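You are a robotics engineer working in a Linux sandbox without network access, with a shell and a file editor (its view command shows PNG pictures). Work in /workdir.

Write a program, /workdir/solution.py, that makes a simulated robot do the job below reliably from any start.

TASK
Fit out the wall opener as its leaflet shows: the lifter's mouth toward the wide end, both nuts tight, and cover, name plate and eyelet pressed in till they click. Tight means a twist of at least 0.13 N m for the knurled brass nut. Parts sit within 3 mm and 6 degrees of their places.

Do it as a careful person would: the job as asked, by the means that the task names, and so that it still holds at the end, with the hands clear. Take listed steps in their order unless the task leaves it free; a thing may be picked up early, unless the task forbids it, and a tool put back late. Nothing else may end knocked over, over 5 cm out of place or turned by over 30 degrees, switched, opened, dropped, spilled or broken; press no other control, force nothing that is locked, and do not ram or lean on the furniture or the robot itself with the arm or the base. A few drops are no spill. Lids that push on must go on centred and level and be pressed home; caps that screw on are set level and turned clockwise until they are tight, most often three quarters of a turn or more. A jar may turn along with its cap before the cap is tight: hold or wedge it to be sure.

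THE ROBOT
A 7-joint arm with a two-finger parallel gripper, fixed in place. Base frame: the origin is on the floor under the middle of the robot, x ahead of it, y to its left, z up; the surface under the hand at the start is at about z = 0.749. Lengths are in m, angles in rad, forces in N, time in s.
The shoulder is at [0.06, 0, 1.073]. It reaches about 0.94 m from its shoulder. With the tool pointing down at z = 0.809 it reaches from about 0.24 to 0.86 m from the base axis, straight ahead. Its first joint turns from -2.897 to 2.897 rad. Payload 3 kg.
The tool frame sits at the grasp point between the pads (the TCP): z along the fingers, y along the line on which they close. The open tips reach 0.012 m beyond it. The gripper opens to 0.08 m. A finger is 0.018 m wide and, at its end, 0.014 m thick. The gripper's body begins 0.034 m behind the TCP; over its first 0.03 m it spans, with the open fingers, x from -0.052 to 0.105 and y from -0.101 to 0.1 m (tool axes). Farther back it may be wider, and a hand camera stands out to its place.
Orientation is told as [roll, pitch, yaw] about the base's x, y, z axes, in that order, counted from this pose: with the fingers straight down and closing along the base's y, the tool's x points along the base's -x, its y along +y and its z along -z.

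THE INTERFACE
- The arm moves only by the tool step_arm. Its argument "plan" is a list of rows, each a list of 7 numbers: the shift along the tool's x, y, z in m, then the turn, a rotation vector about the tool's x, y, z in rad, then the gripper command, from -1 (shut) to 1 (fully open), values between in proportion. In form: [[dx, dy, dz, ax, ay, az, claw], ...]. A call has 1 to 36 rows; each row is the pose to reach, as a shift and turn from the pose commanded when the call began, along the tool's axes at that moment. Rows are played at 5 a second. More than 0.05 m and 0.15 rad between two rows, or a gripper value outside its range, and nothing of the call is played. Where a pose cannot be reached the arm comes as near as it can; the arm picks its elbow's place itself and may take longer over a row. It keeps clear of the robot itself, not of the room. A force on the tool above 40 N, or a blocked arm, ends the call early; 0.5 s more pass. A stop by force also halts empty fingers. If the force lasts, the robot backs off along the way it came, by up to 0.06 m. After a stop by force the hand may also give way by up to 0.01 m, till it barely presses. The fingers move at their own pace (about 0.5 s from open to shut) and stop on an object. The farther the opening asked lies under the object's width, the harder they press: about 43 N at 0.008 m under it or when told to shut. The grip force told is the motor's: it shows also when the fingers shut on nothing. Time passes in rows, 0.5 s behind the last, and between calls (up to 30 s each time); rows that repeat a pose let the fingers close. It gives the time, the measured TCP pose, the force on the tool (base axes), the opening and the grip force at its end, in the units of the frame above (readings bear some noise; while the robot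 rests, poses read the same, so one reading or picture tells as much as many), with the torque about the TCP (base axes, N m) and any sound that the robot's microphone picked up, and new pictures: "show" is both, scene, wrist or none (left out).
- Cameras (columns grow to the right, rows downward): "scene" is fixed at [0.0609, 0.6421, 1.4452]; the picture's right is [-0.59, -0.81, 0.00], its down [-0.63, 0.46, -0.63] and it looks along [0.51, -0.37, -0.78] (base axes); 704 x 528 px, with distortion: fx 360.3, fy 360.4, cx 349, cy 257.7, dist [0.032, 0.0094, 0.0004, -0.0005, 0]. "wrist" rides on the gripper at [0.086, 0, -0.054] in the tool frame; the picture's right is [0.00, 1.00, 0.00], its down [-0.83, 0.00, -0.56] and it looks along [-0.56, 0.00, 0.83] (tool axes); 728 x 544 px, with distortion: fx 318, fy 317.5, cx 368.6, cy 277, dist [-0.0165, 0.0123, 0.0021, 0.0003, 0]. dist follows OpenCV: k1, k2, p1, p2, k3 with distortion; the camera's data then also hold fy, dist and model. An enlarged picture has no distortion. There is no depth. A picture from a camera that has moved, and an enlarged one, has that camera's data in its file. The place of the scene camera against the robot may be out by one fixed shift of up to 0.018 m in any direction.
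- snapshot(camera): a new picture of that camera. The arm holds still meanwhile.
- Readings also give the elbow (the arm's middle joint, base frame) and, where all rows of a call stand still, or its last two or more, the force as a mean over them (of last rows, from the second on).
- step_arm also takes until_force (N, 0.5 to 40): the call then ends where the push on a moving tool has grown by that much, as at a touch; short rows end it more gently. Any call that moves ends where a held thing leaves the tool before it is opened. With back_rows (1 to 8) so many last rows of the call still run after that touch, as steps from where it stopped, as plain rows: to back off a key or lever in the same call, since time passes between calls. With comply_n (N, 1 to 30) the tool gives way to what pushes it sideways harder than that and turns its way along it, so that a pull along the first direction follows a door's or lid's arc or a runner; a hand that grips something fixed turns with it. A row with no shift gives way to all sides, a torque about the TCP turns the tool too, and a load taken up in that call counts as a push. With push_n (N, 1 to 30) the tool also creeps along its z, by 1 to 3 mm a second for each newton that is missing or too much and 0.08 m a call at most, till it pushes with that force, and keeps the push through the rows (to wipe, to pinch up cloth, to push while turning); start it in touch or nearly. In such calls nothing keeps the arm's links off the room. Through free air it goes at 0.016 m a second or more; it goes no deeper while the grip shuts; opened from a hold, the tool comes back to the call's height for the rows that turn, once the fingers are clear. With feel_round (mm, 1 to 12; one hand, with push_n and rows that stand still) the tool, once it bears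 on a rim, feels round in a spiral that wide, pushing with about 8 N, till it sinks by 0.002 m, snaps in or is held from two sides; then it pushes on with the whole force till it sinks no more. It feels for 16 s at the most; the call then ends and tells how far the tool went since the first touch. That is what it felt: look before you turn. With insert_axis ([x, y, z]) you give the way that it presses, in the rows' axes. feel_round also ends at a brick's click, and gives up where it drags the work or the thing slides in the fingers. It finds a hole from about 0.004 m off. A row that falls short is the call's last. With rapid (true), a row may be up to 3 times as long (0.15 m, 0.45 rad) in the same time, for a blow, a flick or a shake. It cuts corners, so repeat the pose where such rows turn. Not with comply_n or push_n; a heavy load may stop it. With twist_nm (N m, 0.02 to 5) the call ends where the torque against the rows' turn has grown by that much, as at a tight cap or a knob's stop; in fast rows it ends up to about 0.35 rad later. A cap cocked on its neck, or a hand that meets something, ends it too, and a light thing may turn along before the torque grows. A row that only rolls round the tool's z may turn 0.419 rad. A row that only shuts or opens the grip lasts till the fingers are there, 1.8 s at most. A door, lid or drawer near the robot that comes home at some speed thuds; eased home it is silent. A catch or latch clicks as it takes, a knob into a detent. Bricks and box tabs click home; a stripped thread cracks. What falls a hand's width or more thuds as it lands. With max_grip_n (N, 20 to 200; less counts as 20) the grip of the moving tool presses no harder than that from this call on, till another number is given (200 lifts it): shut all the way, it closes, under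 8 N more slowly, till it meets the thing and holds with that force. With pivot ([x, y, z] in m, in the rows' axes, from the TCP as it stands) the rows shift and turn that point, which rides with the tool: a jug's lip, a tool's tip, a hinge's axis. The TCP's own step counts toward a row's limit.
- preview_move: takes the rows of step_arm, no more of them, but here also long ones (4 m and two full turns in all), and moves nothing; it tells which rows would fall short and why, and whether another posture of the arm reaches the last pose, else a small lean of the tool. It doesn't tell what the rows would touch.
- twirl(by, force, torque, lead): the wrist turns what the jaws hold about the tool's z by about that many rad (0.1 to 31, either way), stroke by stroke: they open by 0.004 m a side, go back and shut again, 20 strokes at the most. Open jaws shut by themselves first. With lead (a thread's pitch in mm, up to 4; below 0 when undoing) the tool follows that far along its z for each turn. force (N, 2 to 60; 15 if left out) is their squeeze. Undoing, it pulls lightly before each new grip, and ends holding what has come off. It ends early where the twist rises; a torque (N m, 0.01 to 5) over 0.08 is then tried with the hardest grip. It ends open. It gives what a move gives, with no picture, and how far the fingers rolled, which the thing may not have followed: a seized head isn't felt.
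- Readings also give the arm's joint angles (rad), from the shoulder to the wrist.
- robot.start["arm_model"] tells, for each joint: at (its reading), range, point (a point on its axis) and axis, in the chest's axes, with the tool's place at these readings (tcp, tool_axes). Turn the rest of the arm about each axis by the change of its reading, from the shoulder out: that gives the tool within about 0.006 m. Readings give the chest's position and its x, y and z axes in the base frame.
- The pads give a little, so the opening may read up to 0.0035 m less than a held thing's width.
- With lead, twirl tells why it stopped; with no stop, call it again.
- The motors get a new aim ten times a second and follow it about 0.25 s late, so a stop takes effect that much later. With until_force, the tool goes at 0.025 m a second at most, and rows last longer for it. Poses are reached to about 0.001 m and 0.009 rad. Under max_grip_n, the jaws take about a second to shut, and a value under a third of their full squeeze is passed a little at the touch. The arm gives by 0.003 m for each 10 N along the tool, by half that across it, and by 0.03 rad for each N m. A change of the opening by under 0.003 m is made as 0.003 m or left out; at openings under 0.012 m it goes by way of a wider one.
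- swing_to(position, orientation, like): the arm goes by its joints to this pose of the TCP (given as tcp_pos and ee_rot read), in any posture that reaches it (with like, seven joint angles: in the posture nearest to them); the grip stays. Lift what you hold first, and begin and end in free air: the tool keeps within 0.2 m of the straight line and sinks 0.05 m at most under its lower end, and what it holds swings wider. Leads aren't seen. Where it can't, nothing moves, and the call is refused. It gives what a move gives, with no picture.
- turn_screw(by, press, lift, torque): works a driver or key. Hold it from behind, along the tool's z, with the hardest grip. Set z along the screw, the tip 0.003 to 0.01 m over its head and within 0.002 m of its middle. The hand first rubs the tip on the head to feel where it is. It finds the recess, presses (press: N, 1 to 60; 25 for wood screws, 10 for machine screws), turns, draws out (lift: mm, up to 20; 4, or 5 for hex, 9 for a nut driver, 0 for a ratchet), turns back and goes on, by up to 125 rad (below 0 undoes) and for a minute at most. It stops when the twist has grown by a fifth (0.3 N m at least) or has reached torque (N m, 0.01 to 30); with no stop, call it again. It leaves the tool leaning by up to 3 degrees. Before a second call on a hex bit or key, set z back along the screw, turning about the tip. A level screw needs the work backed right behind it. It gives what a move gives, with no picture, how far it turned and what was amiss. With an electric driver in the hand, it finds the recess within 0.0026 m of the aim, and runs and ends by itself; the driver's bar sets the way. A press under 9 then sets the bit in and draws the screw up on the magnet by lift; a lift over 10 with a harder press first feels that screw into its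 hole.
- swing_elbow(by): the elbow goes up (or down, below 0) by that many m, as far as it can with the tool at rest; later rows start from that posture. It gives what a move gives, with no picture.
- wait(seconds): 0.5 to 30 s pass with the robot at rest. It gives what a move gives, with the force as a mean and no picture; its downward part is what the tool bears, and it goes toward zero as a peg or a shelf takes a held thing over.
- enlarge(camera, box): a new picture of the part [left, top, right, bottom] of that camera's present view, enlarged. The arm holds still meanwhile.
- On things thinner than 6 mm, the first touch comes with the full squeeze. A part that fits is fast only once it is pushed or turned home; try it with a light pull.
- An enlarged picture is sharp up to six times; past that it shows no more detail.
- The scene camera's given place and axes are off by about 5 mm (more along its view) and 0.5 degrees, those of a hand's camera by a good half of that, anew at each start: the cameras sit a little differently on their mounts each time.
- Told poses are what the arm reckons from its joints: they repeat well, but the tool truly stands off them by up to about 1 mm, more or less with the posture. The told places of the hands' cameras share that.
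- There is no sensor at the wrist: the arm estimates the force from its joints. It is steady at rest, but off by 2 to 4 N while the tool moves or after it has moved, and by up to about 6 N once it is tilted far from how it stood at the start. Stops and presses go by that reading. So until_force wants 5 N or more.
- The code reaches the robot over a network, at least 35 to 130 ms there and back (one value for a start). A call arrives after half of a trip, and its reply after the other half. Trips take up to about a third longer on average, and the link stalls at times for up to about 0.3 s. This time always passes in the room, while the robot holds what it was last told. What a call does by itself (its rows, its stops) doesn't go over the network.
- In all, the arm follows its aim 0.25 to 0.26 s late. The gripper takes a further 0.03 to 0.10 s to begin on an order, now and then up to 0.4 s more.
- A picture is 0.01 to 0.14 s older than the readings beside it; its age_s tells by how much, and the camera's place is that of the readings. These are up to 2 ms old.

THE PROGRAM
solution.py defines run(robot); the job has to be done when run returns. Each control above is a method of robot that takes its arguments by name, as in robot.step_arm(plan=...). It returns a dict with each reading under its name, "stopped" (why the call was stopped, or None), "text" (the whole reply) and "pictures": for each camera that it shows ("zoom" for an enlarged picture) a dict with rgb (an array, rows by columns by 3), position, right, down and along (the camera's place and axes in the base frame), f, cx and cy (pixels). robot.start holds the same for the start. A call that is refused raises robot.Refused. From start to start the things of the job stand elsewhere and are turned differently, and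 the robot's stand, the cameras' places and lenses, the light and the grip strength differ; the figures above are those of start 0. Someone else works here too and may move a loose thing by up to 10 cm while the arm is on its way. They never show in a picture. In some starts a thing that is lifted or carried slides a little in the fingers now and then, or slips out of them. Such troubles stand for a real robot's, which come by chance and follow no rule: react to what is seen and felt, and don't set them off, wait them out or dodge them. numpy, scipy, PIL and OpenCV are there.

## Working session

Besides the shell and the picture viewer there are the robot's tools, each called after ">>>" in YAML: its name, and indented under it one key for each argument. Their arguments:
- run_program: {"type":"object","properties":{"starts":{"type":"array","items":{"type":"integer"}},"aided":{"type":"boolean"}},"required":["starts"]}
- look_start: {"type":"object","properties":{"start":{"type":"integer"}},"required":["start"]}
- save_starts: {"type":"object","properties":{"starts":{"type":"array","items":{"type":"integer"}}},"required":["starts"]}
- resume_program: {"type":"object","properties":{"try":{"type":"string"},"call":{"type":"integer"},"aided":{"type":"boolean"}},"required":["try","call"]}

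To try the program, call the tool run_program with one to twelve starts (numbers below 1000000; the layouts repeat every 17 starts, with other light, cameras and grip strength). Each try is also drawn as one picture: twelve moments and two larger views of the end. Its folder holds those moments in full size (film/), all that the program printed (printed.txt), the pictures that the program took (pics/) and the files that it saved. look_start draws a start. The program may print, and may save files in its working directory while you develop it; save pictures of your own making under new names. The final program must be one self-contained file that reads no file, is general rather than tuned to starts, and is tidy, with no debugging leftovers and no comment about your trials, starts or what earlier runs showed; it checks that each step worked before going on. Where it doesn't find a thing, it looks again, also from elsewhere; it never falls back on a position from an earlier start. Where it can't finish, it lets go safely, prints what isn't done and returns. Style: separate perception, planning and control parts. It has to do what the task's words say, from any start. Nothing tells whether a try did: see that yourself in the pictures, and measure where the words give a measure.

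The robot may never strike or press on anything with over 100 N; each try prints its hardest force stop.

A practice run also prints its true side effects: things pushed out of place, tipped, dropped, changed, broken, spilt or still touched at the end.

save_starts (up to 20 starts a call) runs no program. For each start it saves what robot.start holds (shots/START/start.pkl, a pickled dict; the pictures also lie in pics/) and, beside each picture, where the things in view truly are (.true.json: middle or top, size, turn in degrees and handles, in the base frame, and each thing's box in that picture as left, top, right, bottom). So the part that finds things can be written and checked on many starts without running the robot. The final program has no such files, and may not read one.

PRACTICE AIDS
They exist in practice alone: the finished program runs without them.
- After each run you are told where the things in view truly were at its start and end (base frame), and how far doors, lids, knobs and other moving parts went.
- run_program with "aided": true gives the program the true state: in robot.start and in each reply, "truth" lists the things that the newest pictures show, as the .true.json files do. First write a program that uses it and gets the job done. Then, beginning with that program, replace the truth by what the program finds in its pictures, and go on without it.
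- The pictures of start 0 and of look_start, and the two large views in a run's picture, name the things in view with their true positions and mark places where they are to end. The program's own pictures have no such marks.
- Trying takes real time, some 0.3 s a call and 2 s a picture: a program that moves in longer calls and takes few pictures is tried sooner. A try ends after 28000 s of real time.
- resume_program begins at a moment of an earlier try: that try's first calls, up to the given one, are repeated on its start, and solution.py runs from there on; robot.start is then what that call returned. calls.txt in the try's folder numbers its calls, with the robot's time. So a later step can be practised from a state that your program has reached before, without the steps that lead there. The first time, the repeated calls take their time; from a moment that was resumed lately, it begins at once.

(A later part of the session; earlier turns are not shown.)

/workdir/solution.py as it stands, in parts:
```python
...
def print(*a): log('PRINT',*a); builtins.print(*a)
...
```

```bash
cd /workdir && tail -40 runs/013_start0/solution.py | cut -c1-220; wc -l runs/01[123]_start0/log.txt; tail -70 runs/013_start0/log.txt | cut -c1-250
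```

```text
            s.play([s.aim@twist_pose(e)]*2,'settle')
        log('   left',(twist_of(inverse(s.pose)@goal)*1e3).round(1))
    def swing(s,goal):
        q=s.kin.posture(goal); r,p,y=Rotation.from_matrix(goal[:3,:3]).as_euler('xyz')
        s.take(s.robot.swing_to(position=list(goal[:3,3]),orientation=[r,p,y],like=list(q))); s.aim=goal.copy(); s.show('mv'); log('  like',q.round(2))
    def grip(s,gap,**k):
        s.claw=gap/0.04-1; s.play([s.aim]*3,'grip',**k)
    def keep(s,tag,pic): s.n+=1; s.data.append(dict(tag=tag,pic=pic,o={k:v for k,v in s.o.items() if k!='pictures'})); return pic
    def snap(s,tag):
        o=s.robot.snapshot(camera='wrist'); s.truth=o.get('truth'); return s.keep(tag,o['pictures']['wrist'])
    def zoom(s,tag,P,half):
        q=apply(inverse(s.pose@CAMERA),P); u=368.6+318*q[0]/q[2]; v=277+318*q[1]/q[2]; h=318*half/q[2]
        o=s.robot.enlarge(camera='wrist',box=[int(max(0,u-h*1.338)),int(max(0,v-h)),int(min(728,u+h*1.338)),int(min(544,v+h))]); s.truth=o.get('truth')
        return s.keep(tag,o['pictures']['zoom'])
    def save(s): pickle.dump(s.data,open('data.pkl','wb'))
def looking(P,dist,yaw,pitch):
    H=pose_of((0,0,0),yaw,pitch); H[:3,3]=P-apply(H@CAMERA,(0,0,dist)); return H
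def run(robot):
    a=Arm(robot); K=a.kin
    def tr(): a.zoom('nut on',apply(a.pose,(0,0,-0.012)),0.03); log('   nut',[(t['centre'],t['yaw'],t['tilt'],t['foot_top_z']) for t in a.truth if 'brass nut' in t['name'] and t['centre'][0]>0.5])
    C=np.array([0.5302,0.4601,a.pose[2,3]])
    def rows(L,tag,**k):
        o=robot.step_arm(plan=[[*twist_of(TOOL_IN_HAND@inverse(a.aim)@p@TOOL_IN_HAND),c] for p,c in L],**k)
        a.take(o); a.aim=L[-1][0]; a.show(tag+' yaw %.1f'%(yaw_of(a.pose)/DEG))
        if o['stopped']: a.aim=a.pose.copy()
    op=0.027/0.04-1
    H=lambda y,dz=0: pose_of((C[0],C[1],C[2]+dz),y*DEG)
    def back():
        y=yaw_of(a.aim)/DEG
        rows([(H(y),op)]+[(H(v),op) for v in np.linspace(y,120,4)[1:]],'back'); tr()
    try:
        tr()
        for g in range(7):
            rows([(H(120),-1)]*2,'shut',max_grip_n=200)
            if g in (2,5):
                for y in range(110,59,-10): rows([(H(y),-1)],'step')
            else: rows([(H(y),-1) for y in range(110,59,-10)],'turn')
            back()
        o=robot.twirl(by=0.8,force=30,torque=0.2,lead=1); log(o['text']); a.take(o); tr()
    finally: a.save()
   79 runs/011_start0/log.txt
   46 runs/012_start0/log.txt
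   55 runs/013_start0/log.txt
  180 total
   nut [([0.53, 0.46, 0.783], 115.0, 0, [0.775, 0.792])]
2 shut yaw 119.6 349.8 [0.5307, 0.4603, 0.7915] err [-0.1 -0.5 -0.3 -0.  -2.  -7.4] F [-1.4, 0.6, 1.9] [-0.01, -0.13, -0.22] 0.0197 42.4   
3 turn yaw 60.0 351.6 [0.5303, 0.4604, 0.7915] err [ 0.3  0.1 -0.3  2.   3.  -0.2] F [-1.8, -1.4, 2.1] [0.02, -0.23, 0.23] 0.02 42.9   
4 back yaw 120.3 353.2 [0.5302, 0.4607, 0.7914] err [ 0.5 -0.3 -0.4  5.   2.   5.6] F [0.0, 0.9, 0.0] [0.11, -0.09, -0.03] 0.027 0.1   
   nut [([0.53, 0.46, 0.783], 112.0, 0, [0.775, 0.792])]
6 shut yaw 119.8 354.4 [0.5305, 0.4601, 0.7911] err [-0.1 -0.3 -0.7 -0.  -2.  -3.4] F [-0.39, 1.13, 0.5] [-0.16, 0.0, -0.08] 0.0197 43.3   
7 turn yaw 60.0 356.2 [0.5304, 0.4604, 0.791] err [ 0.4 -0.  -0.8  0.   0.  -0.2] F [-1.9, 1.1, 0.9] [0.27, -0.25, 0.15] 0.02 43.0   
8 back yaw 120.3 357.8 [0.5305, 0.4602, 0.7912] err [-0.1 -0.3 -0.6  2.   0.   4.6] F [0.6, -0.6, -0.1] [0.16, -0.14, 0.05] 0.027 0.0   
   nut [([0.53, 0.46, 0.783], 108.0, 0, [0.775, 0.792])]
10 shut yaw 119.9 359.0 [0.5306, 0.46, 0.7913] err [-0.3 -0.3 -0.5  0.   5.  -2.4] F [0.42, -0.69, 0.27] [-0.08, -0.14, 0.08] 0.02 43.0   
11 step yaw 109.9 359.8 [0.5306, 0.4603, 0.7912] err [ 0.1 -0.4 -0.6  2.   4.  -1.9] F [-0.4, -1.4, 1.4] [0.01, -0.36, -0.09] 0.0197 42.9   
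12 step yaw 100.1 360.6 [0.5301, 0.4604, 0.7911] err [ 0.3  0.  -0.7 -0.   2.   1.7] F [2.1, 0.6, -0.5] [0.15, -0.45, 0.24] 0.0197 43.3   
13 step yaw 90.1 361.4 [0.5301, 0.4603, 0.7911] err [ 0.2  0.1 -0.7  2.   0.   2.2] F [-2.1, 0.6, -0.7] [-0.08, -0.2, 0.09] 0.0203 43.2   
14 step yaw 79.8 362.2 [0.5306, 0.4604, 0.7911] err [ 0.4 -0.3 -0.7  2.   2.  -3.3] F [-2.9, 0.8, 2.9] [-0.11, 0.08, -0.04] 0.02 42.6   
15 step yaw 70.1 362.9 [0.5305, 0.4602, 0.7911] err [ 0.2 -0.2 -0.7 -0.   2.   1.3] F [-1.3, 1.0, 0.7] [-0.22, -0.16, 0.17] 0.0197 42.7   
16 step yaw 60.1 363.7 [0.5306, 0.4603, 0.7911] err [ 0.4 -0.2 -0.7 -0.   2.   1.8] F [-1.6, -0.2, 3.7] [-0.02, -0.21, 0.33] 0.02 43.5   
17 back yaw 120.1 365.1 [0.5308, 0.4599, 0.791] err [-0.5 -0.4 -0.8  2.   0.   1.6] F [0.6, 0.7, -0.4] [0.02, -0.17, 0.06] 0.027 0.0   
   nut [([0.53, 0.46, 0.783], 105.0, 0, [0.775, 0.792])]
19 shut yaw 119.9 366.3 [0.5309, 0.4598, 0.7911] err [-0.6 -0.5 -0.7  2.   1.  -1.4] F [-0.02, 0.06, 0.26] [-0.14, 0.03, 0.08] 0.02 43.2   
20 turn yaw 60.3 368.1 [0.5303, 0.4605, 0.791] err [ 0.4  0.1 -0.8 -2.   2.   4.8] F [-1.9, -0.2, 1.0] [0.14, -0.19, 0.4] 0.0197 43.2   
21 back yaw 120.2 369.7 [0.5304, 0.4603, 0.791] err [ 0.1 -0.3 -0.8  1.   2.   3.6] F [-1.0, 0.7, 0.4] [-0.03, -0.13, -0.11] 0.0267 0.0   
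   nut [([0.53, 0.461, 0.783], 104.0, 0, [0.775, 0.792])]
23 shut yaw 119.9 370.9 [0.5311, 0.4605, 0.7912] err [-0.1 -1.  -0.6  0.   0.  -1.4] F [-0.93, -0.08, 1.06] [-0.13, 0.12, -0.15] 0.02 43.1   
24 turn yaw 60.2 372.7 [0.5301, 0.4606, 0.791] err [ 0.4  0.3 -0.8  2.   2.   2.8] F [0.3, 1.6, -0.3] [-0.01, -0.17, 0.41] 0.0197 43.1   
25 back yaw 120.3 374.2 [0.5304, 0.461, 0.7918] err [ 0.7 -0.6  0.   2.   0.   5.6] F [0.2, 0.9, 0.0] [0.03, -0.18, -0.02] 0.0267 0.1   
   nut [([0.53, 0.461, 0.783], 102.0, 0, [0.775, 0.792])]
27 shut yaw 120.0 375.5 [0.5304, 0.4603, 0.7914] err [ 0.1 -0.3 -0.4  3.  -0.  -0.4] F [0.2, 0.92, 1.55] [-0.26, 0.18, 0.06] 0.0203 42.5   
28 step yaw 110.0 376.3 [0.5304, 0.4602, 0.7913] err [ 0.  -0.2 -0.5  4.   2.   0.1] F [-2.0, -2.4, 0.3] [0.03, -0.08, 0.11] 0.02 43.3   
29 step yaw 100.4 377.0 [0.5299, 0.4605, 0.7913] err [ 0.4  0.2 -0.5  2.   0.   6.7] F [-0.9, -0.7, -0.2] [-0.05, 0.05, 0.34] 0.0197 43.6   
30 step yaw 90.4 377.8 [0.5299, 0.4604, 0.7913] err [ 0.3  0.3 -0.5  1.   0.   6.2] F [-2.6, 0.8, 1.4] [0.07, 0.08, 0.22] 0.02 42.9   
31 step yaw 80.1 378.6 [0.5303, 0.4604, 0.7913] err [ 0.3 -0.  -0.5  0.   0.   1.7] F [-3.2, 0.3, 3.0] [0.19, 0.05, 0.09] 0.0203 42.8   
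32 step yaw 69.8 379.3 [0.5306, 0.46, 0.7913] err [ 0.  -0.4 -0.5  2.  -0.  -3.7] F [-1.4, 0.0, 0.9] [-0.13, 0.09, -0.02] 0.0197 43.1   
33 step yaw 60.5 380.2 [0.5303, 0.4604, 0.7913] err [ 0.3  0.1 -0.5  0.  -1.   8.8] F [0.0, 2.2, 0.6] [-0.07, 0.05, 0.37] 0.0197 43.5   
34 back yaw 120.0 381.6 [0.5299, 0.4604, 0.7914] err [ 0.4  0.1 -0.4 -2.   5.  -0.4] F [-0.8, 0.3, 0.8] [0.03, -0.05, 0.0] 0.0267 0.0   
   nut [([0.53, 0.46, 0.783], 100.0, 0, [0.775, 0.792])]
36 shut yaw 119.7 382.8 [0.5299, 0.4602, 0.7915] err [ 0.2  0.2 -0.3 -2.   5.  -5.4] F [-0.23, -0.04, 1.2] [-0.03, 0.08, 0.08] 0.02 43.5   
37 turn yaw 60.1 384.6 [0.53, 0.4605, 0.7914] err [ 0.2  0.4 -0.4  0.  -2.   1.8] F [-2.3, 1.2, 1.4] [-0.01, -0.15, 0.42] 0.0197 42.4   
38 back yaw 120.1 386.2 [0.5302, 0.4604, 0.7916] err [ 0.3 -0.1 -0.2 -0.   2.   1.6] F [0.5, -0.1, -0.7] [0.09, -0.17, 0.04] 0.0264 0.1   
   nut [([0.53, 0.46, 0.783], 99.0, 0, [0.775, 0.792])]
clock: 398.8
tcp_pos: [0.5299, 0.4601, 0.7916]
ee_rot: [0.001, 0.003, 1.662]
contact_force: [-1.2, 0.9, 0.6]
mean force: [-1.16, 0.86, 0.69]
ft_torque: [0.02, -0.14, -0.07]
finger_gap: 0.0328
grip_force: 0.1
joint angles: [0.499, 0.757, 0.297, 1.754, -0.328, 0.681, -0.684]
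elbow: [0.2892, 0.1529, 1.248]
chest position: [0.0, 0.0, 1.073]
chest axes: [[1.0, 0.0, 0.0], [0.0, 1.0, 0.0], [0.0, 0.0, 1.0]]
fingers rolled: 0.349
strokes: 2
stopped: the twist at the wrist rose to the torque asked for
   nut [([0.53, 0.46, 0.783], 99.0, 0, [0.775, 0.792])]
```

```bash
cd /workdir && cat runs/011_start0/log.txt | cut -c1-210 | head -80; echo; cat runs/012_start0/log.txt | cut -c1-210; tail -22 runs/012_start0/solution.py | cut -c1-200
```

```text
1 turn 224.1 [0.5302, 0.4598, 0.7954] err [-0.3 -0.2  0.4  0.  -3.   1.8] F [-0.8, -1.4, 0.6] [-0.01, 0.0, -0.01] 0.0203 16.5   
2 back 225.6 [0.5302, 0.46, 0.7951] err [-0.1  0.  -0.2 -2.   4.  10.6] F [-0.3, 0.3, 0.0] [0.15, -0.01, 0.07] 0.0273 0.1   
3 turn 227.6 [0.5306, 0.4598, 0.795] err [-0.1 -0.5  0.2 -2.   2.   1.8] F [-0.1, 0.1, 0.5] [0.0, -0.16, 0.01] 0.0197 16.3   
4 back 229.2 [0.5302, 0.46, 0.795] err [-0.1  0.  -0.2 -0.   5.  12.6] F [1.2, 0.6, 1.6] [-0.26, -0.05, 0.1] 0.0267 0.0   
5 turn 231.2 [0.5306, 0.46, 0.795] err [ 0.1 -0.4  0.3  0.   2.  -1.2] F [-0.5, 0.6, 0.3] [-0.07, -0.05, -0.01] 0.0206 17.1   
6 back 232.7 [0.5299, 0.4604, 0.7948] err [ 0.4  0.1 -0.2  2.   0.   6.6] F [-0.1, 0.4, 0.6] [0.11, 0.06, 0.18] 0.0264 0.0   
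7 turn 234.7 [0.5307, 0.4599, 0.7947] err [ 0.1 -0.5  0.2  2.  -3.  -0.2] F [0.1, 0.2, 0.2] [0.0, -0.08, -0.01] 0.0203 16.8   
8 back 236.3 [0.5302, 0.4598, 0.7948] err [-0.3  0.1 -0.  -0.   4.   6.6] F [0.8, 0.4, 0.0] [0.15, 0.11, -0.13] 0.0273 0.0   
9 turn 238.6 [0.5307, 0.4598, 0.7946] err [-0.  -0.6  0.3  0.   2.  -0.2] F [1.1, -0.1, -0.6] [-0.01, -0.02, 0.03] 0.0197 17.2   
10 back 240.0 [0.5297, 0.4603, 0.7945] err [ 0.4  0.3 -0.1  2.   3.   8.6] F [0.1, -0.1, 1.7] [0.01, -0.03, 0.08] 0.0267 0.1   
11 turn 242.2 [0.5305, 0.4597, 0.7944] err [-0.2 -0.5  0.2  2.   0.   1.8] F [-0.9, 0.4, -0.4] [-0.03, -0.1, -0.07] 0.0206 16.7   
12 back 243.7 [0.53, 0.4599, 0.7945] err [-0.1  0.3  0.   3.   0.   8.6] F [0.2, -1.1, -0.1] [0.2, -0.07, 0.09] 0.0264 0.0   
13 turn 245.7 [0.5307, 0.4598, 0.7942] err [-0.  -0.6  0.2  0.  -2.   1.8] F [0.4, 0.0, 0.0] [-0.08, 0.03, 0.15] 0.0203 16.8   
14 back 247.3 [0.53, 0.4597, 0.7943] err [-0.2  0.4 -0.  -4.   5.   6.6] F [-0.2, 0.6, -0.1] [0.07, -0.13, -0.15] 0.0273 0.0   
15 turn 249.2 [0.5303, 0.4595, 0.7942] err [-0.5 -0.4  0.4 -0.  -2.  -3.2] F [0.0, 0.9, 0.2] [-0.04, -0.09, 0.01] 0.0197 16.5   
16 back 250.6 [0.5293, 0.4601, 0.7942] err [ 0.5  0.8  0.1  0.  -2.   8.6] F [-1.3, 0.7, 0.2] [-0.05, -0.15, -0.17] 0.0267 0.0   
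   nut [([0.53, 0.46, 0.786], -83.0, 0, [0.777, 0.794])]
18 turn 252.7 [0.5305, 0.4599, 0.7938] err [-0.  -0.4  0.2  2.   0.   1.8] F [-0.2, 2.0, 0.4] [-0.15, -0.06, 0.09] 0.0206 16.7   
19 back 254.2 [0.5297, 0.4598, 0.7938] err [-0.   0.6 -0.2 -0.   5.  10.6] F [0.8, 1.3, 0.1] [0.04, -0.01, 0.11] 0.0275 0.2   
20 turn 256.2 [0.5302, 0.4596, 0.7935] err [-0.4 -0.3  0.   2.  -0.  -0.2] F [-0.8, -0.4, 0.4] [0.26, -0.15, -0.02] 0.0203 16.7   
21 back 257.9 [0.53, 0.4596, 0.7937] err [-0.3  0.4 -0.1  4.  -2.   3.6] F [-0.1, 0.9, 0.8] [-0.17, 0.08, 0.06] 0.0273 0.1   
22 turn 259.9 [0.5304, 0.4599, 0.7936] err [-0.1 -0.3  0.3  1.  -3.  -3.2] F [-0.6, 1.0, -0.3] [0.04, -0.1, -0.01] 0.0197 16.6   
23 back 261.4 [0.5297, 0.4604, 0.7936] err [ 0.5  0.3 -0.  -0.   4.   8.6] F [0.3, 1.0, 1.3] [-0.04, -0.06, -0.02] 0.0267 0.1   
24 turn 263.4 [0.5302, 0.4596, 0.7934] err [-0.4 -0.3  0.3  2.  -3.   1.8] F [1.3, 1.1, 0.3] [-0.08, -0.06, -0.05] 0.0206 16.3   
25 back 265.0 [0.5297, 0.4597, 0.7932] err [-0.1  0.6 -0.3 -2.   5.   6.6] F [-0.2, 0.2, -0.3] [0.16, -0.14, 0.0] 0.0275 0.2   
26 turn 266.9 [0.5302, 0.4603, 0.7932] err [0.2 0.1 0.2 0.  0.  1.8] F [-1.5, 0.5, 0.9] [0.08, -0.23, -0.02] 0.0203 16.7   
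27 back 268.5 [0.5303, 0.46, 0.7933] err [-0.1 -0.   0.   2.   0.   8.6] F [0.5, -0.5, -0.3] [0.23, 0.14, -0.07] 0.0273 0.0   
28 turn 270.5 [0.5304, 0.46, 0.793] err [ 0.  -0.2  0.2  2.  -4.  -0.2] F [0.5, -0.4, -0.1] [0.08, 0.05, -0.01] 0.0197 16.7   
29 back 272.1 [0.53, 0.4601, 0.7929] err [ 0.1  0.2 -0.2 -0.   2.   6.6] F [-0.9, -0.5, -0.3] [0.18, -0.08, 0.03] 0.0267 0.0   
30 turn 274.0 [0.5303, 0.46, 0.7927] err [-0.  -0.1  0.1  0.  -3.   3.8] F [0.3, 0.8, 0.2] [-0.03, -0.04, 0.08] 0.0203 17.1   
31 back 275.4 [0.53, 0.4602, 0.7927] err [ 0.2  0.1 -0.2 -2.   4.   6.6] F [0.1, 2.6, 0.0] [-0.16, -0.02, 0.03] 0.0273 0.0   
32 turn 277.4 [0.5301, 0.46, 0.7924] err [-0.1  0.  -0.   0.   0.  -2.2] F [0.8, 1.8, -1.2] [-0.14, 0.14, -0.03] 0.0203 16.8   
33 back 279.1 [0.5296, 0.4601, 0.7925] err [ 0.3  0.5 -0.3  2.  -2.   6.6] F [0.0, 0.3, 0.0] [0.12, -0.08, 0.02] 0.0273 0.0   
   nut [([0.53, 0.46, 0.784], 156.0, 0, [0.776, 0.793])]
35 turn 281.4 [0.5302, 0.4601, 0.7923] err [ 0.   0.   0.   3.  -0.  -0.2] F [-1.3, 0.5, 0.2] [-0.03, -0.1, 0.03] 0.0197 16.7   
36 back 282.8 [0.5299, 0.4601, 0.792] err [ 0.1  0.3 -0.6 -5.   2.   3.6] F [0.6, -0.6, -0.5] [0.19, 0.12, -0.04] 0.0267 0.1   
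37 turn 284.8 [0.5302, 0.4599, 0.7919] err [-0.2 -0.1 -0.2 -2.  -4.  -0.2] F [-0.2, 0.0, 0.2] [-0.01, 0.02, -0.07] 0.0203 16.9   
38 back 286.3 [0.5302, 0.4598, 0.7915] err [-0.3  0.1 -0.9  2.   0.   6.6] F [-0.1, 0.7, -0.3] [-0.07, -0.13, 0.08] 0.0273 0.0   
39 turn 288.7 [0.5306, 0.4596, 0.7916] err [-0.2 -0.6 -0.3  2.   3.  -0.2] F [-0.8, 0.3, -1.4] [0.04, -0.23, 0.09] 0.0203 16.6   
40 back 290.5 [0.5299, 0.46, 0.7915] err [ 0.1  0.3 -0.8  5.   2.   8.6] F [-0.6, 0.5, -0.3] [0.06, -0.04, -0.17] 0.0273 0.1   
41 turn 292.6 [0.5307, 0.4597, 0.7915] err [-0.1 -0.6 -0.3  4.  -2.  -2.2] F [-1.1, 1.2, -0.7] [-0.03, -0.15, -0.06] 0.0197 16.5   
42 back 294.2 [0.5301, 0.4601, 0.7915] err [ 0.   0.1 -0.6  2.   3.   4.6] F [-1.2, 1.3, 0.5] [0.14, -0.13, 0.08] 0.0267 0.1   
43 turn 296.2 [0.5306, 0.4598, 0.7915] err [-0.1 -0.5 -0.1  2.   2.   1.8] F [-1.1, 0.4, 1.7] [-0.07, -0.15, -0.04] 0.0203 16.6   
44 back 297.8 [0.5295, 0.4602, 0.7913] err [ 0.4  0.6 -0.6  3.   2.   8.6] F [0.5, 1.0, -0.1] [0.08, 0.04, 0.08] 0.0273 0.0   
45 turn 300.1 [0.5306, 0.46, 0.7915] err [ 0.1 -0.4  0.1 -4.  -3.  -0.2] F [0.4, 0.0, -0.4] [0.07, -0.19, 0.04] 0.0203 16.8   
46 back 301.7 [0.5297, 0.4604, 0.791] err [ 0.5  0.3 -0.8 -2.   4.  12.6] F [-0.5, 0.1, -0.1] [0.02, -0.05, 0.07] 0.0273 0.0   
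47 turn 303.7 [0.5302, 0.4601, 0.7907] err [ 0.   0.  -0.6  0.  -2.   1.8] F [-1.4, 1.6, 0.2] [-0.13, 0.06, 0.08] 0.0197 17.0   
48 back 305.2 [0.5301, 0.4599, 0.7915] err [-0.1  0.2 -0.1 -2.   5.   6.6] F [-0.7, 0.5, 0.2] [-0.04, -0.21, -0.07] 0.0267 0.1   
49 turn 307.7 [0.5301, 0.4597, 0.7905] err [-0.4 -0.1 -0.6  2.  -2.   4.8] F [-0.4, 0.8, 0.6] [0.02, 0.06, 0.1] 0.0197 16.7   
50 back 309.5 [0.5299, 0.4596, 0.7904] err [-0.3  0.5 -1.  -0.   3.   5.6] F [-0.4, 2.1, -0.8] [-0.2, 0.09, -0.05] 0.0267 0.0   
   nut [([0.53, 0.46, 0.783], 135.0, 0, [0.775, 0.792])]
52 turn 311.5 [0.53, 0.4598, 0.7901] err [-0.4  0.  -0.8  2.  -3.   3.8] F [-1.4, -0.3, -0.7] [0.03, -0.08, 0.22] 0.0197 16.8   
53 back 312.9 [0.5297, 0.4601, 0.7904] err [ 0.3  0.4 -0.8 -1.   4.   8.6] F [1.0, -0.4, -0.9] [0.19, -0.11, -0.13] 0.0267 0.1   
54 turn 315.4 [0.5299, 0.4598, 0.79] err [-0.4  0.1 -0.7  0.  -4.   4.8] F [0.1, 0.8, 0.2] [0.05, -0.13, 0.16] 0.0197 20.9   
55 back 316.9 [0.5294, 0.4599, 0.7904] err [ 0.2  0.8 -0.7 -2.   3.  10.6] F [0.1, 1.2, -0.9] [0.05, 0.05, -0.02] 0.0267 0.1   
56 turn 319.1 [0.53, 0.4595, 0.7896] err [-0.6 -0.1 -1.   0.  -3.   3.8] F [-0.9, 0.4, 0.0] [0.06, -0.11, 0.24] 0.0197 18.7   
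57 back 320.7 [0.5297, 0.4597, 0.7903] err [-0.1  0.6 -0.6 -2.   2.   5.6] F [-0.3, 0.1, 0.6] [-0.03, 0.02, -0.01] 0.0267 0.0   
   nut [([0.53, 0.46, 0.783], 134.0, 0, [0.775, 0.792])]
59 turn 323.2 [0.5302, 0.4598, 0.7898] err [-0.3 -0.2 -0.6 -0.   2.   1.8] F [0.1, 1.5, -0.7] [-0.12, -0.03, 0.17] 0.0197 22.3   
60 back 324.8 [0.5305, 0.4598, 0.7894] err [-0.4 -0.1 -1.3  3.   0.   6.6] F [0.3, -0.6, -0.4] [0.16, -0.09, 0.03] 0.0267 0.0   
   nut [([0.53, 0.46, 0.783], 134.0, 0, [0.775, 0.792])]
62 turn 326.8 [0.5296, 0.4596, 0.7892] err [-0.7  0.3 -1.   2.   0.   1.8] F [-3.6, -2.3, 0.8] [0.05, 0.0, 0.09] 0.0197 17.9   
63 back 328.2 [0.5299, 0.4598, 0.7903] err [-0.1  0.4 -0.4  3.  -2.  10.6] F [0.0, -0.2, -0.4] [0.12, 0.04, -0.13] 0.0267 0.1   
   nut [([0.53, 0.461, 0.783], 133.0, 0, [0.775, 0.792])]
65 turn 330.8 [0.5301, 0.46, 0.7898] err [-0.1  0.  -0.4 -0.   2.   2.8] F [-0.6, -0.2, 0.8] [0.12, 0.13, -0.19] 0.0197 21.3   
66 back 332.4 [0.5298, 0.4599, 0.7898] err [ 0.   0.4 -0.9  1.   0.  12.6] F [-1.0, 1.4, -0.5] [-0.13, -0.11, 0.12] 0.0267 0.0   
   nut [([0.53, 0.461, 0.783], 133.0, 0, [0.775, 0.792])]
68 turn 334.9 [0.5301, 0.4602, 0.7896] err [ 0.   0.1 -0.6  0.  -3.   1.8] F [2.7, 3.2, 1.1] [-0.1, -0.08, 0.08] 0.0197 17.4   
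69 back 336.5 [0.5297, 0.46, 0.7899] err [ 0.2  0.5 -0.8 -2.   3.   6.6] F [-0.8, 1.3, 0.4] [-0.19, -0.09, -0.09] 0.0267 0.0   
   nut [([0.53, 0.46, 0.783], 133.0, 0, [0.775, 0.792])]
71 turn 339.1 [0.5298, 0.4598, 0.7895] err [-0.5  0.2 -0.7  2.  -2.   2.8] F [-0.7, -0.7, 0.8] [-0.11, -0.04, 0.04] 0.0197 21.5   
72 back 341.0 [0.5295, 0.46, 0.7894] err [ 0.3  0.7 -1.3 -2.   5.  12.6] F [-0.4, 0.1, -0.5] [0.0, -0.11, 0.05] 0.0267 0.0   
   nut [([0.53, 0.461, 0.783], 133.0, 0, [0.775, 0.792])]
74 turn 343.9 [0.5301, 0.4599, 0.7895] err [-0.2 -0.  -0.7  2.  -4.   5.8] F [-0.5, 1.8, -1.6] [-0.19, -0.02, 0.0] 0.0197 21.4   
75 back 345.5 [0.5295, 0.4604, 0.7898] err [ 0.6  0.5 -0.9 -2.   3.   8.6] F [-0.7, 0.6, 1.0] [0.15, -0.18, 0.07] 0.0267 0.1   
   nut [([0.53, 0.46, 0.783], 132.0, 0, [0.775, 0.792])]
77 turn 347.5 [0.5304, 0.4599, 0.7897] err [-0.1 -0.3 -0.5  2.   4.  -0.2] F [-0.2, 1.5, 0.0] [0.1, -0.09, 0.0] 0.0197 18.3   
78 back 349.1 [0.5303, 0.4595, 0.7903] err [-0.6  0.2 -0.4  0.  -2.  10.6] F [0.7, 1.4, -0.1] [-0.11, -0.04, 0.07] 0.0267 0.0   
   nut [([0.53, 0.46, 0.783], 132.0, 0, [0.775, 0.792])]

   nut [([0.53, 0.46, 0.784], -144.0, 0, [0.775, 0.792])]
GRIP 30 twist 0.15
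2 shut yaw 119.7 299.3 [0.5301, 0.46, 0.7917] err [-0.   0.1  0.2 -4.  -4.  -5.4] F [-0.2, 0.8, 0.1] [0.1, -0.02, 0.06] 0.0203 27.1   
3 turn yaw 59.5 303.7 [0.5309, 0.46, 0.7915] err [ 0.3 -0.7  0.  -3.  -4.  -8.2] F [-0.6, -0.5, 0.7] [-0.02, -0.01, 0.08] 0.0203 27.6   
4 back yaw 119.7 305.4 [0.5302, 0.4591, 0.7913] err [-0.9  0.5 -0.2 -3.  -3.  -5.4] F [-0.4, 0.7, -0.7] [0.04, -0.15, 0.0] 0.0273 0.0   
   nut [([0.53, 0.46, 0.783], 155.0, 0, [0.775, 0.792])]
GRIP 30 twist 0.15
6 shut yaw 119.6 306.9 [0.5305, 0.459, 0.7915] err [-1.1  0.3  0.  -3.  -5.  -7.4] F [-0.66, 0.32, 0.69] [0.01, -0.2, -0.06] 0.0197 27.4   
7 turn yaw 115.4 307.9 [0.5304, 0.459, 0.7915] err [-9.000e-01 -7.000e-01  0.000e+00 -4.000e-01 -3.700e+00  9.668e+02] F [1.0, 1.2, 1.3] [-0.07, 0.14, -0.13] 0.0197 27.5  stopped in row 3: the torque grew by th
8 back yaw 120.0 309.3 [0.5304, 0.4606, 0.7914] err [ 0.3 -0.4 -0.1 -2.  -3.   0.6] F [-1.3, -0.1, 0.4] [0.05, -0.06, -0.09] 0.0267 0.0   
   nut [([0.53, 0.46, 0.783], 151.0, 0, [0.775, 0.792])]
GRIP 30 twist 0.15
10 shut yaw 119.9 311.0 [0.5303, 0.4606, 0.7915] err [ 0.4 -0.3  0.  -2.  -3.  -1.4] F [-1.1, -0.16, 0.68] [0.11, -0.05, -0.07] 0.02 25.8   
11 turn yaw 116.4 312.1 [0.5304, 0.4604, 0.7915] err [ 4.000e-01 -0.000e+00  0.000e+00  6.000e-01 -5.600e+00  9.848e+02] F [-0.7, -0.5, -1.4] [0.14, -0.17, -0.09] 0.0197 25.2  stopped in row 3: the torque grew 
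12 back yaw 120.1 313.4 [0.5302, 0.4606, 0.7915] err [ 0.4 -0.2  0.   0.  -3.   1.6] F [-0.3, 0.5, -0.1] [0.15, -0.18, -0.11] 0.0267 0.1   
   nut [([0.531, 0.46, 0.783], 151.0, 0, [0.775, 0.792])]
GRIP 30 twist 0.25
14 shut yaw 120.1 314.6 [0.5303, 0.4605, 0.7913] err [ 0.3 -0.3 -0.2  0.  -3.   1.6] F [-0.17, 0.51, -0.02] [0.15, -0.17, -0.1] 0.0197 28.5   
15 turn yaw 108.0 316.1 [0.5305, 0.4602, 0.7913] err [ 2.000e-01 -2.000e-01 -2.000e-01 -1.900e+00 -8.000e-01  8.378e+02] F [1.2, 1.2, -0.6] [0.03, 0.1, 0.04] 0.0197 27.6  stopped in row 4: the torque grew by th
16 back yaw 120.1 317.5 [0.5306, 0.4603, 0.7916] err [-0.  -0.4  0.1 -3.   2.   1.6] F [0.6, 1.3, 0.9] [0.02, 0.08, 0.02] 0.0267 0.1   
   nut [([0.53, 0.46, 0.783], 143.0, 0, [0.775, 0.792])]
GRIP 200 twist 0.25
18 shut yaw 120.0 318.7 [0.5305, 0.4602, 0.7916] err [-0.1 -0.3  0.1 -3.   2.  -0.4] F [-0.04, 0.65, 1.05] [0.14, -0.01, -0.02] 0.02 43.1   
19 turn yaw 102.7 320.8 [0.5305, 0.4603, 0.7916] err [ 3.000e-01 -2.000e-01  1.000e-01  0.000e+00  0.000e+00  7.458e+02] F [0.3, 1.6, 0.6] [-0.1, 0.13, -0.05] 0.0194 43.1  stopped in row 6: the torque grew by t
20 back yaw 120.2 322.4 [0.5305, 0.4603, 0.7919] err [ 0.  -0.4  0.4 -0.   2.   3.6] F [-0.3, -0.8, -0.9] [0.16, -0.1, -0.05] 0.0264 0.0   
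   nut [([0.53, 0.46, 0.783], 139.0, 0, [0.775, 0.792])]
GRIP 200 twist 0.35
22 shut yaw 120.1 323.6 [0.5305, 0.4603, 0.792] err [ 0.  -0.4  0.5 -0.   2.   1.6] F [-1.71, -0.55, 0.2] [-0.06, -0.04, -0.03] 0.02 42.8   
23 turn yaw 96.4 326.9 [0.5306, 0.4597, 0.7922] err [-1.000e-01 -5.000e-01  7.000e-01  0.000e+00  0.000e+00  6.358e+02] F [-0.9, 0.5, 0.2] [0.17, -0.1, -0.13] 0.0191 43.3  stopped in row 7: the torque grew by t
24 back yaw 120.4 328.4 [0.53, 0.46, 0.7915] err [0.  0.2 0.  2.  3.  6.6] F [0.3, 0.6, 0.0] [0.01, -0.02, -0.16] 0.0273 0.0   
   nut [([0.53, 0.46, 0.783], 133.0, 0, [0.775, 0.792])]
GRIP 200 twist 0.5
26 shut yaw 120.2 329.9 [0.5301, 0.4597, 0.7916] err [-0.3  0.3  0.1  2.   3.   3.6] F [0.03, 0.39, 0.14] [-0.25, 0.03, -0.08] 0.02 43.1   
27 turn yaw 95.5 332.8 [0.5302, 0.4598, 0.7916] err [-3.000e-01 -2.000e-01  1.000e-01  0.000e+00  0.000e+00  6.198e+02] F [1.1, 3.0, -1.2] [-0.1, -0.06, -0.24] 0.0194 43.2  stopped in row 8: the torque grew by 
28 back yaw 120.5 334.3 [0.5299, 0.4602, 0.7913] err [ 0.2  0.2 -0.2 -2.   2.   8.6] F [0.5, 0.8, 0.0] [0.01, -0.13, -0.06] 0.0264 0.2   
   nut [([0.53, 0.46, 0.783], 132.0, 0, [0.775, 0.792])]
GRIP 200 twist 1.0
30 shut yaw 120.4 335.6 [0.5297, 0.4603, 0.7915] err [ 0.4  0.3  0.  -0.   2.   6.6] F [0.54, 0.9, 0.49] [0.08, -0.05, 0.0] 0.02 43.6   
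31 turn yaw 60.4 339.6 [0.5303, 0.4601, 0.7915] err [ 0.  -0.1  0.   0.  -2.   6.8] F [0.7, 0.5, 1.3] [-0.09, -0.11, 0.08] 0.0197 43.4   
32 back yaw 120.9 341.1 [0.5296, 0.4602, 0.7912] err [ 0.4  0.5 -0.3  2.  -2.  15.6] F [0.0, -0.7, 0.7] [0.08, -0.04, 0.03] 0.0267 0.1   
   nut [([0.53, 0.46, 0.783], 125.0, 0, [0.775, 0.792])]
GRIP 200 twist 1.0
34 shut yaw 120.8 342.4 [0.5297, 0.46, 0.7912] err [ 0.2  0.5 -0.3  2.  -2.  13.6] F [0.67, -0.01, 1.24] [0.15, -0.06, 0.11] 0.0194 42.8   
35 turn yaw 60.6 347.1 [0.5303, 0.46, 0.7912] err [-0.  -0.1 -0.3 -0.   2.  10.8] F [-0.1, -0.7, -0.3] [0.0, 0.0, 0.09] 0.02 43.2   
36 back yaw 120.8 348.7 [0.5295, 0.4603, 0.7918] err [ 0.5  0.5  0.3  0.   0.  13.6] F [-0.1, 1.3, 0.1] [0.09, -0.07, -0.07] 0.027 0.1   
   nut [([0.53, 0.46, 0.783], 115.0, 0, [0.775, 0.792])]
    H=pose_of((0,0,0),yaw,pitch); H[:3,3]=P-apply(H@CAMERA,(0,0,dist)); return H
def run(robot):
    a=Arm(robot); K=a.kin
    def tr(): a.zoom('nut on',apply(a.pose,(0,0,-0.012)),0.03); log('   nut',[(t['centre'],t['yaw'],t['tilt'],t['foot_top_z']) for t in a.truth if 'brass nut' in t['name'] and t['centre'][0]>0.5])
    C=np.array([0.5302,0.4601,a.pose[2,3]])
    def rows(L,tag,**k):
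        o=robot.step_arm(plan=[[*twist_of(TOOL_IN_HAND@inverse(a.aim)@p@TOOL_IN_HAND),c] for p,c in L],**k)
        a.take(o); a.aim=L[-1][0]; a.show(tag+' yaw %.1f'%(yaw_of(a.pose)/DEG))
        if o['stopped']: a.aim=a.pose.copy()
    op=0.027/0.04-1
    H=lambda y,dz=0: pose_of((C[0],C[1],C[2]+dz),y*DEG)
    def back():
        y=yaw_of(a.aim)/DEG
        rows([(H(y),op)]+[(H(v),op) for v in np.linspace(y,120,4)[1:]],'back'); tr()
    try:
        tr()
        for g,tw in ((30,0.15),(30,0.15),(30,0.15),(30,0.25),(200,0.25),(200,0.35),(200,0.5),(200,1.0),(200,1.0)):
            log('GRIP',g,'twist',tw)
            rows([(H(120),-1)]*2,'shut',max_grip_n=g)
            rows([(H(y),-1) for y in range(116,59,-4)],'turn',twist_nm=tw)
            back()
    finally: a.save()
```

```bash
cd /workdir && tail -22 runs/016_start5/log.txt | cut -c1-200; echo; tail -18 runs/016_start2/log.txt | cut -c1-200; echo; tail -22 runs/016_start0/log.txt | cut -c1-200
```

```text
   #109 step_ 2  168.8 [0.3877, 0.4651, 0.8033] [  0.2  -8.2 102. ] F [0.2 0.7 0.4] Tz 0.1 0.0346 0.1   
   #110 enlarge wrist [268, 217, 464, 364] pic 32
confirm [('eyelet', [0.3878, 0.4642, 0.7407], np.float64(-0.0), 0.91), ('nut', [0.3892, 0.4662, 0.7407], np.float64(-0.0), 0.34)]
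   #111 step_ 4  170.3 [0.3872, 0.4649, 0.7827] [ 1.000e-01 -7.700e+00  1.021e+02] F [1.2 0.4 0.6] Tz 0.12 0.0346 0.1   
   #112 step_ 11 {'until_force': 9} 173.3 [0.3875, 0.4647, 0.7636] [ 1.00e-01 -7.70e+00  1.02e+02] F [ 0.5 -0.8 -0.8] Tz 0.16 0.0346 0.0 [ 0.9  0.6  0.1  2.2  0.2  0.3 -1. ]  
   #113 step_ 2 {'max_grip_n': 200} 174.4 [0.3875, 0.4647, 0.7634] [ 1.00e-01 -7.70e+00  1.02e+02] F [ 0.7 -0.7 -0.7] Tz 0.15 0.0224 33.3   
   #114 step_ 16  178.8 [0.5313, 0.6283, 0.804] [ 0.2 -7.9 95.6] F [ 0.2 -0.4 -0.3] Tz 0.06 0.0224 32.9 [ 0.9  1.1  0.   1.1  0.1  0.9 -0.8]  
   #115 enlarge wrist [172, 193, 563, 484] pic 33
held firm [-0.6  0.2  0.   0.  -0.   0. ] 1.0
held slid [-0.6  0.2 -0.  -0.  -3.7  0. ] 1.0
follow [-0.09 -1.21 -0.69  0.    0.    0.07] 0.73
   #116 step_ 3  180.2 [0.5309, 0.6282, 0.794] [-0.3 -8.1 95.6] F [ 0.8 -0.6  0.8] Tz 0.14 0.0224 32.6   
   #117 step_ 2  181.1 [0.5304, 0.628, 0.793] [ 0.2 -7.9 95.6] F [0.6 0.7 0.4] Tz 0.08 0.0224 32.9   
   #118 step_ 2  182.1 [0.5304, 0.628, 0.7935] [ 0.2 -7.9 95.6] F [0.3 1.  0.3] Tz 0.04 0.0224 33.1   
   #119 step_ 9 {'until_force': 7} 183.6 [0.5302, 0.6293, 0.7922] [ 0.2 -7.9 95.6] F [0.1 0.  1.1] Tz 0.14 0.0224 32.9 [ 0.9  1.1  0.   1.1  0.1  0.9 -0.8] stopped in row 5: the force on the tool chan
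depth 0.7 0
   #120 step_ 12 {'until_force': 18} 185.8 [0.5312, 0.6293, 0.7912] [-0.1 -8.2 95.6] F [-0.2  0.6  0.8] Tz 0.15 0.0216 32.8 [ 0.9  1.1  0.   1.1  0.1  0.8 -0.8] stopped in row 8: the force on the tool
depth -0.3 0
   #121 step_ 12 {'until_force': 30} 188.6 [0.5312, 0.6287, 0.7906] [-0.1 -8.2 95.6] F [-0.7 -2.1  4.5] Tz 0.03 0.0216 33.4 [ 0.9  1.1  0.   1.1  0.1  0.8 -0.8] stopped in row 11: the force on the too
depth -0.9 0
PRINT eyelet the eyelet did not go into its seat
cpu 31.551317243999996

confirm [('lifter', [0.3544, 0.5955, 0.7395], np.float64(91.0), 0.7)]
   #123 step_ 3  190.7 [0.3547, 0.5979, 0.7866] [  0.2  -8.2 -89. ] F [0.5 0.9 1.5] Tz 0.03 0.051 0.1   
   #124 step_ 15 {'until_force': 9} 194.3 [0.3548, 0.5976, 0.7599] [  0.2  -8.2 -89. ] F [0.3 0.9 0.7] Tz -0.03 0.051 0.0 [ 1.1  0.9  0.1  1.6 -0.2  0.8 -3.5]  
   #125 step_ 2 {'max_grip_n': 200} 195.4 [0.3549, 0.5975, 0.76] [  0.2  -8.2 -89. ] F [1.1 1.3 1.5] Tz -0.04 0.0398 21.9   
   #126 step_ 33  203.2 [0.53, 0.4941, 0.8147] [-0.1 -7.8 90.2] F [ 1.2  2.2 -0.1] Tz 0.02 0.0398 21.7 [ 1.2  0.8 -0.4  1.7  0.6  0.7 -1.2]  
   #127 enlarge wrist [133, 165, 589, 506] pic 36
held firm [-0.7  0.   0.1 -0.   0.  -7.2] 0.59
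held slid [-1.3  0.2  1.4  0.  -0.5 -2.7] 0.79
follow [-1.59  0.53 -0.21  0.    0.   -3.58] 0.92
   #128 step_ 3  204.6 [0.5301, 0.4971, 0.8036] [-0.2 -8.2 89.7] F [ 1.2 -1.7  0.8] Tz 0.01 0.0398 21.7   
   #129 step_ 2  205.6 [0.5296, 0.4968, 0.8028] [ 0.3 -7.9 90.1] F [-1.2  0.7 -0.3] Tz -0.14 0.0398 21.8   
   #130 step_ 2  206.6 [0.5304, 0.4976, 0.8032] [-0.1 -7.8 89.7] F [ 0.1  1.4 -0.9] Tz -0.16 0.0398 22.1   
   #131 step_ 2  207.5 [0.5301, 0.4966, 0.8039] [-0.1 -7.9 89.7] F [ 1.4  1.3 -0.6] Tz -0.15 0.0398 21.5   
   #132 step_ 2  208.5 [0.5307, 0.4975, 0.8028] [ 0.2 -8.5 90.2] F [0.6 0.9 0.7] Tz -0.1 0.0398 22.1   
   #133 step_ 12 {'until_force': 7} 209.9 [0.5308, 0.4965, 0.8006] [ 0.4 -8.2 90.1] F [-0.8  1.  -0.4] Tz -0.1 0.0398 22.2 [ 1.2  0.8 -0.4  1.7  0.6  0.7 -1.2] stopped in row 4: the force on the tool 
depth 13.4 0
PRINT lifter the lifter did not go into its seat
cpu 31.234101433000003

confirm [('lifter', [0.3427, 0.6743, 0.7402], np.float64(-149.5), 0.78)]
   #119 step_ 3  178.7 [0.3405, 0.6734, 0.7857] [-0.1  0.1 30.2] F [-0.3  0.5  0.9] Tz 0.05 0.051 0.2   
   #120 step_ 14 {'until_force': 9} 182.0 [0.3407, 0.6737, 0.7602] [-0.1  0.1 30.2] F [0.  0.2 1.4] Tz 0.02 0.051 0.0 [ 1.2  1.  -0.   1.3  0.   0.8  0.6]  
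   #121 step_ 2 {'max_grip_n': 200} 183.2 [0.3407, 0.6737, 0.7602] [-0.1  0.1 30.2] F [-0.   0.2  1.4] Tz 0.0 0.0397 43.1   
   #122 step_ 19  188.2 [0.5298, 0.4939, 0.8139] [ 0.2 -0.1 89.7] F [-0.   0.2 -1. ] Tz 0.06 0.0394 42.9 [ 0.7  0.8  0.2  1.7 -0.2  0.7 -0.7]  
   #123 enlarge wrist [140, 185, 613, 538] pic 35
held firm [-0.   0.5  0.1 -0.  -0.  -1.7] 0.47
held slid [  2.5   0.2  -5.9   0.  183.5  -0.4] 0.61
follow [-0.49  0.04 -0.16  0.    0.   -0.87] 0.77
   #124 step_ 3  189.6 [0.531, 0.4915, 0.8208] [  0.  -10.4  90.2] F [ 0.4  1.1 -0.5] Tz -0.03 0.0394 43.0   
   #125 enlarge wrist [147, 173, 605, 516] pic 36
held firm [-0.   0.  -0.   0.   0.  -8.3] 0.67
held slid [-0.   0.  -0.   0.  -0.5 -8.4] 0.67
follow [-0.56 -0.09 -0.04  0.    0.   -0.28] 0.81
   #126 step_ 3  191.0 [0.5311, 0.4917, 0.8099] [  0.  -10.3  90.7] F [-1.1 -0.1 -0.2] Tz 0.03 0.0394 43.0   
   #127 step_ 2  191.9 [0.5309, 0.4914, 0.8105] [ -0.3 -10.7  90.8] F [-1.   0.5 -0.3] Tz 0.04 0.0394 43.1   
   #128 step_ 2  192.9 [0.531, 0.492, 0.8097] [  0.4 -10.6  90.6] F [-1.   1.   0.3] Tz 0.04 0.0394 42.5   
   #129 step_ 2  193.9 [0.5307, 0.4921, 0.8105] [  0.  -10.3  90.7] F [-0.9  0.  -1.1] Tz 0.04 0.0394 43.0   
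   #130 step_ 12 {'until_force': 7} 196.1 [0.5309, 0.4925, 0.8] [ -0.2 -10.   90.6] F [-0.5 -0.3  1.6] Tz -0.05 0.0394 43.0 [ 0.6  0.8  0.2  1.8 -0.1  0.5 -0.8] stopped in row 8: the force on the tool
depth 5.8 0
PRINT lifter the lifter did not go into its seat
cpu 31.576228393000005
```

```bash
cd /workdir && cat > tmp/run3.py <<'EOF'
import numpy as np
from scipy.spatial.transform import Rotation
def run(robot):
    o=robot.start
    def show(o):
        print({k:v for k,v in o.items() if k not in('pictures','text','truth','joint angles','elbow','chest position','chest axes','arm_model')})
    show(o)
    R=Rotation.from_euler('xyz',o['ee_rot']).as_matrix()@np.diag([-1,1,-1.])
    axis=(R.T@[0,0,-1.]).tolist()
    o=robot.step_arm(plan=[[0,0,0,0,0,0,-1]]*5,push_n=14,feel_round=3,insert_axis=axis); show(o)
    o=robot.step_arm(plan=[[*(np.array(axis)*0.002*k),0,0,0,-1] for k in range(1,10)],until_force=14); show(o)
    o=robot.step_arm(plan=[[0,0,0,0,0,0,-1]]*2); show(o)
EOF
cp tmp/run3.py solution.py; sed -n 115,122p runs/016_start5/calls.txt | cut -c1-150
```

```text
115 178.9 s enlarge
116 180.2 s step_arm
117 181.1 s step_arm
118 182.1 s step_arm
119 183.6 s step_arm
120 185.8 s step_arm
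121 188.6 s step_arm
```

>>> resume_program:
  try: "016_start5"
  call: 119
  aided: true

```text
start 5: the program ran to its end; ended at 190 s after 3 calls; force stops 0; side effects: wo eyelet is still touched; picture: runs/017_start5/film.png
truly, at the start (base frame, m): pot magnet middle [0.306, 0.406, 0.745], turned -86.0 degrees; hooded iron lifter middle [0.304, 0.52, 0.752], turned -65.0 degrees; walnut magnet cover middle [0.31, 0.348, 0.748], turned 126.0 degrees; green name plate middle [0.352, 0.626, 0.747], turned -55.0 degrees; brass hanging eyelet middle [0.388, 0.465, 0.748], turned 23.0 degrees; knurled brass nut middle [0.367, 0.412, 0.748], turned 69.0 degrees; knurled brass nut middle [0.395, 0.369, 0.748], turned -157.0 degrees; caddy end panel middle [0.385, 0.255, 0.808], turned 0.0 degrees; caddy cross divider middle [0.363, 0.21, 0.779], turned 0.0 degrees; caddy end panel middle [0.543, 0.21, 0.808], turned 0.0 degrees; pine slat middle [0.45, 0.128, 0.758], turned -90.0 degrees; pine slat middle [0.45, 0.165, 0.758], turned -90.0 degrees; pine slat middle [0.45, 0.09, 0.758], turned -90.0 degrees; walnut slat middle [0.45, 0.053, 0.758], turned -90.0 degrees; walnut slat middle [0.45, 0.015, 0.758], turned -90.0 degrees; caddy cross divider middle [0.565, 0.255, 0.779], turned 0.0 degrees
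truly, at the end (base frame, m): hooded iron lifter middle [0.304, 0.52, 0.752], turned -65.0 degrees; brass hanging eyelet middle [0.531, 0.628, 0.769], turned 29.0 degrees; knurled brass nut middle [0.367, 0.412, 0.748], turned 69.0 degrees; knurled brass nut middle [0.395, 0.369, 0.748], turned -157.0 degrees; opener plaque middle [0.531, 0.511, 0.766], turned -90.0 degrees; cherry pocket opener middle [0.435, 0.875, 0.749], turned -87.0 degrees; label feeder middle [0.581, 0.89, 0.777], turned -90.0 degrees; leaflet middle [0.789, 0.514, 0.873], turned -89.0 degrees; blue fixings pack middle [0.335, 0.83, 0.755], turned -95.0 degrees; round balm tin middle [0.335, 0.915, 0.754], turned -90.0 degrees; caddy end panel middle [0.385, 0.255, 0.808], turned 0.0 degrees; brown carton right top flap middle [0.52, 1.06, 0.744], turned to -0.0 degrees (shut 90.0, open 0.0); brown carton right wall middle [0.44, 1.06, 0.744], turned to 2.0 degrees (shut 90.0, open 0.0)
truly, parts that move: brown carton right top flap turns from 90 (shut) to 0 (open) degrees: -0 at the start, -0 to -0 on the way, -0 at the end; brown carton right wall turns from 90 (shut) to 0 (open) degrees: 2 at the start, 2 to 2 on the way, 2 at the end
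{'stopped': "stopped in row 5: the force on the tool changed by as much as was asked; the commanded pose now lies on the row's line, as far along as the tool got", 'clock': 183.6, 'tcp_pos': [0.5304, 0.6293, 0.7921], 'ee_rot': [0.003, -0.138, 1.669], 'contact_force': [0.1, 0.0, 1.1], 'ft_torque': [-0.18, 0.02, 0.14], 'finger_gap': 0.0224, 'grip_force': 33.0, "joints allow a turn about the tool's z of": [3.142, -3.142], 'stopped in row 5': "the force on the tool changed by as much as was asked; the commanded pose now lies on the row's line, as far along as the tool got"}
{'stopped': 'stopped in row 5: it sank and bears again, or is held from two sides; the commanded pose is now the measured one', 'clock': 187.6, 'tcp_pos': [0.5301, 0.6277, 0.7839], 'ee_rot': [-0.002, -0.129, 1.67], 'contact_force': [0.5, -1.9, -1.1], 'mean force': [-0.43, -1.36, 7.06], 'ft_torque': [-0.09, 0.05, 0.04], 'finger_gap': 0.0214, 'grip_force': 32.7, "joints allow a turn about the tool's z of": [3.142, -3.142], 'the tool went since the first touch': [-0.0006, -0.0018, -0.0085], 'heard': 'snap', 'stopped in row 5': 'it sank and bears again, or is held from two sides; the commanded pose is now the measured one'}
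{'stopped': "stopped in row 5: the force on the tool changed by as much as was asked; the commanded pose now lies on the row's line, as far along as the tool got", 'clock': 189.2, 'tcp_pos': [0.5305, 0.6278, 0.7839], 'ee_rot': [-0.004, -0.131, 1.67], 'contact_force': [-0.3, -1.2, 0.3], 'ft_torque': [-0.02, 0.02, 0.02], 'finger_gap': 0.0214, 'grip_force': 32.4, "joints allow a turn about the tool's z of": [3.142, -3.142], 'stopped in row 5': "the force on the tool changed by as much as was asked; the commanded pose now lies on the row's line, as far along as the tool got"}
{'stopped': None, 'clock': 190.1, 'tcp_pos': [0.5305, 0.6278, 0.7839], 'ee_rot': [-0.004, -0.131, 1.67], 'contact_force': [0.0, -0.9, -0.1], 'mean force': [-0.08, -0.93, -0.09], 'ft_torque': [-0.01, 0.02, 0.02], 'finger_gap': 0.0214, 'grip_force': 32.9, "joints allow a turn about the tool's z of": [3.142, -3.142]}
```

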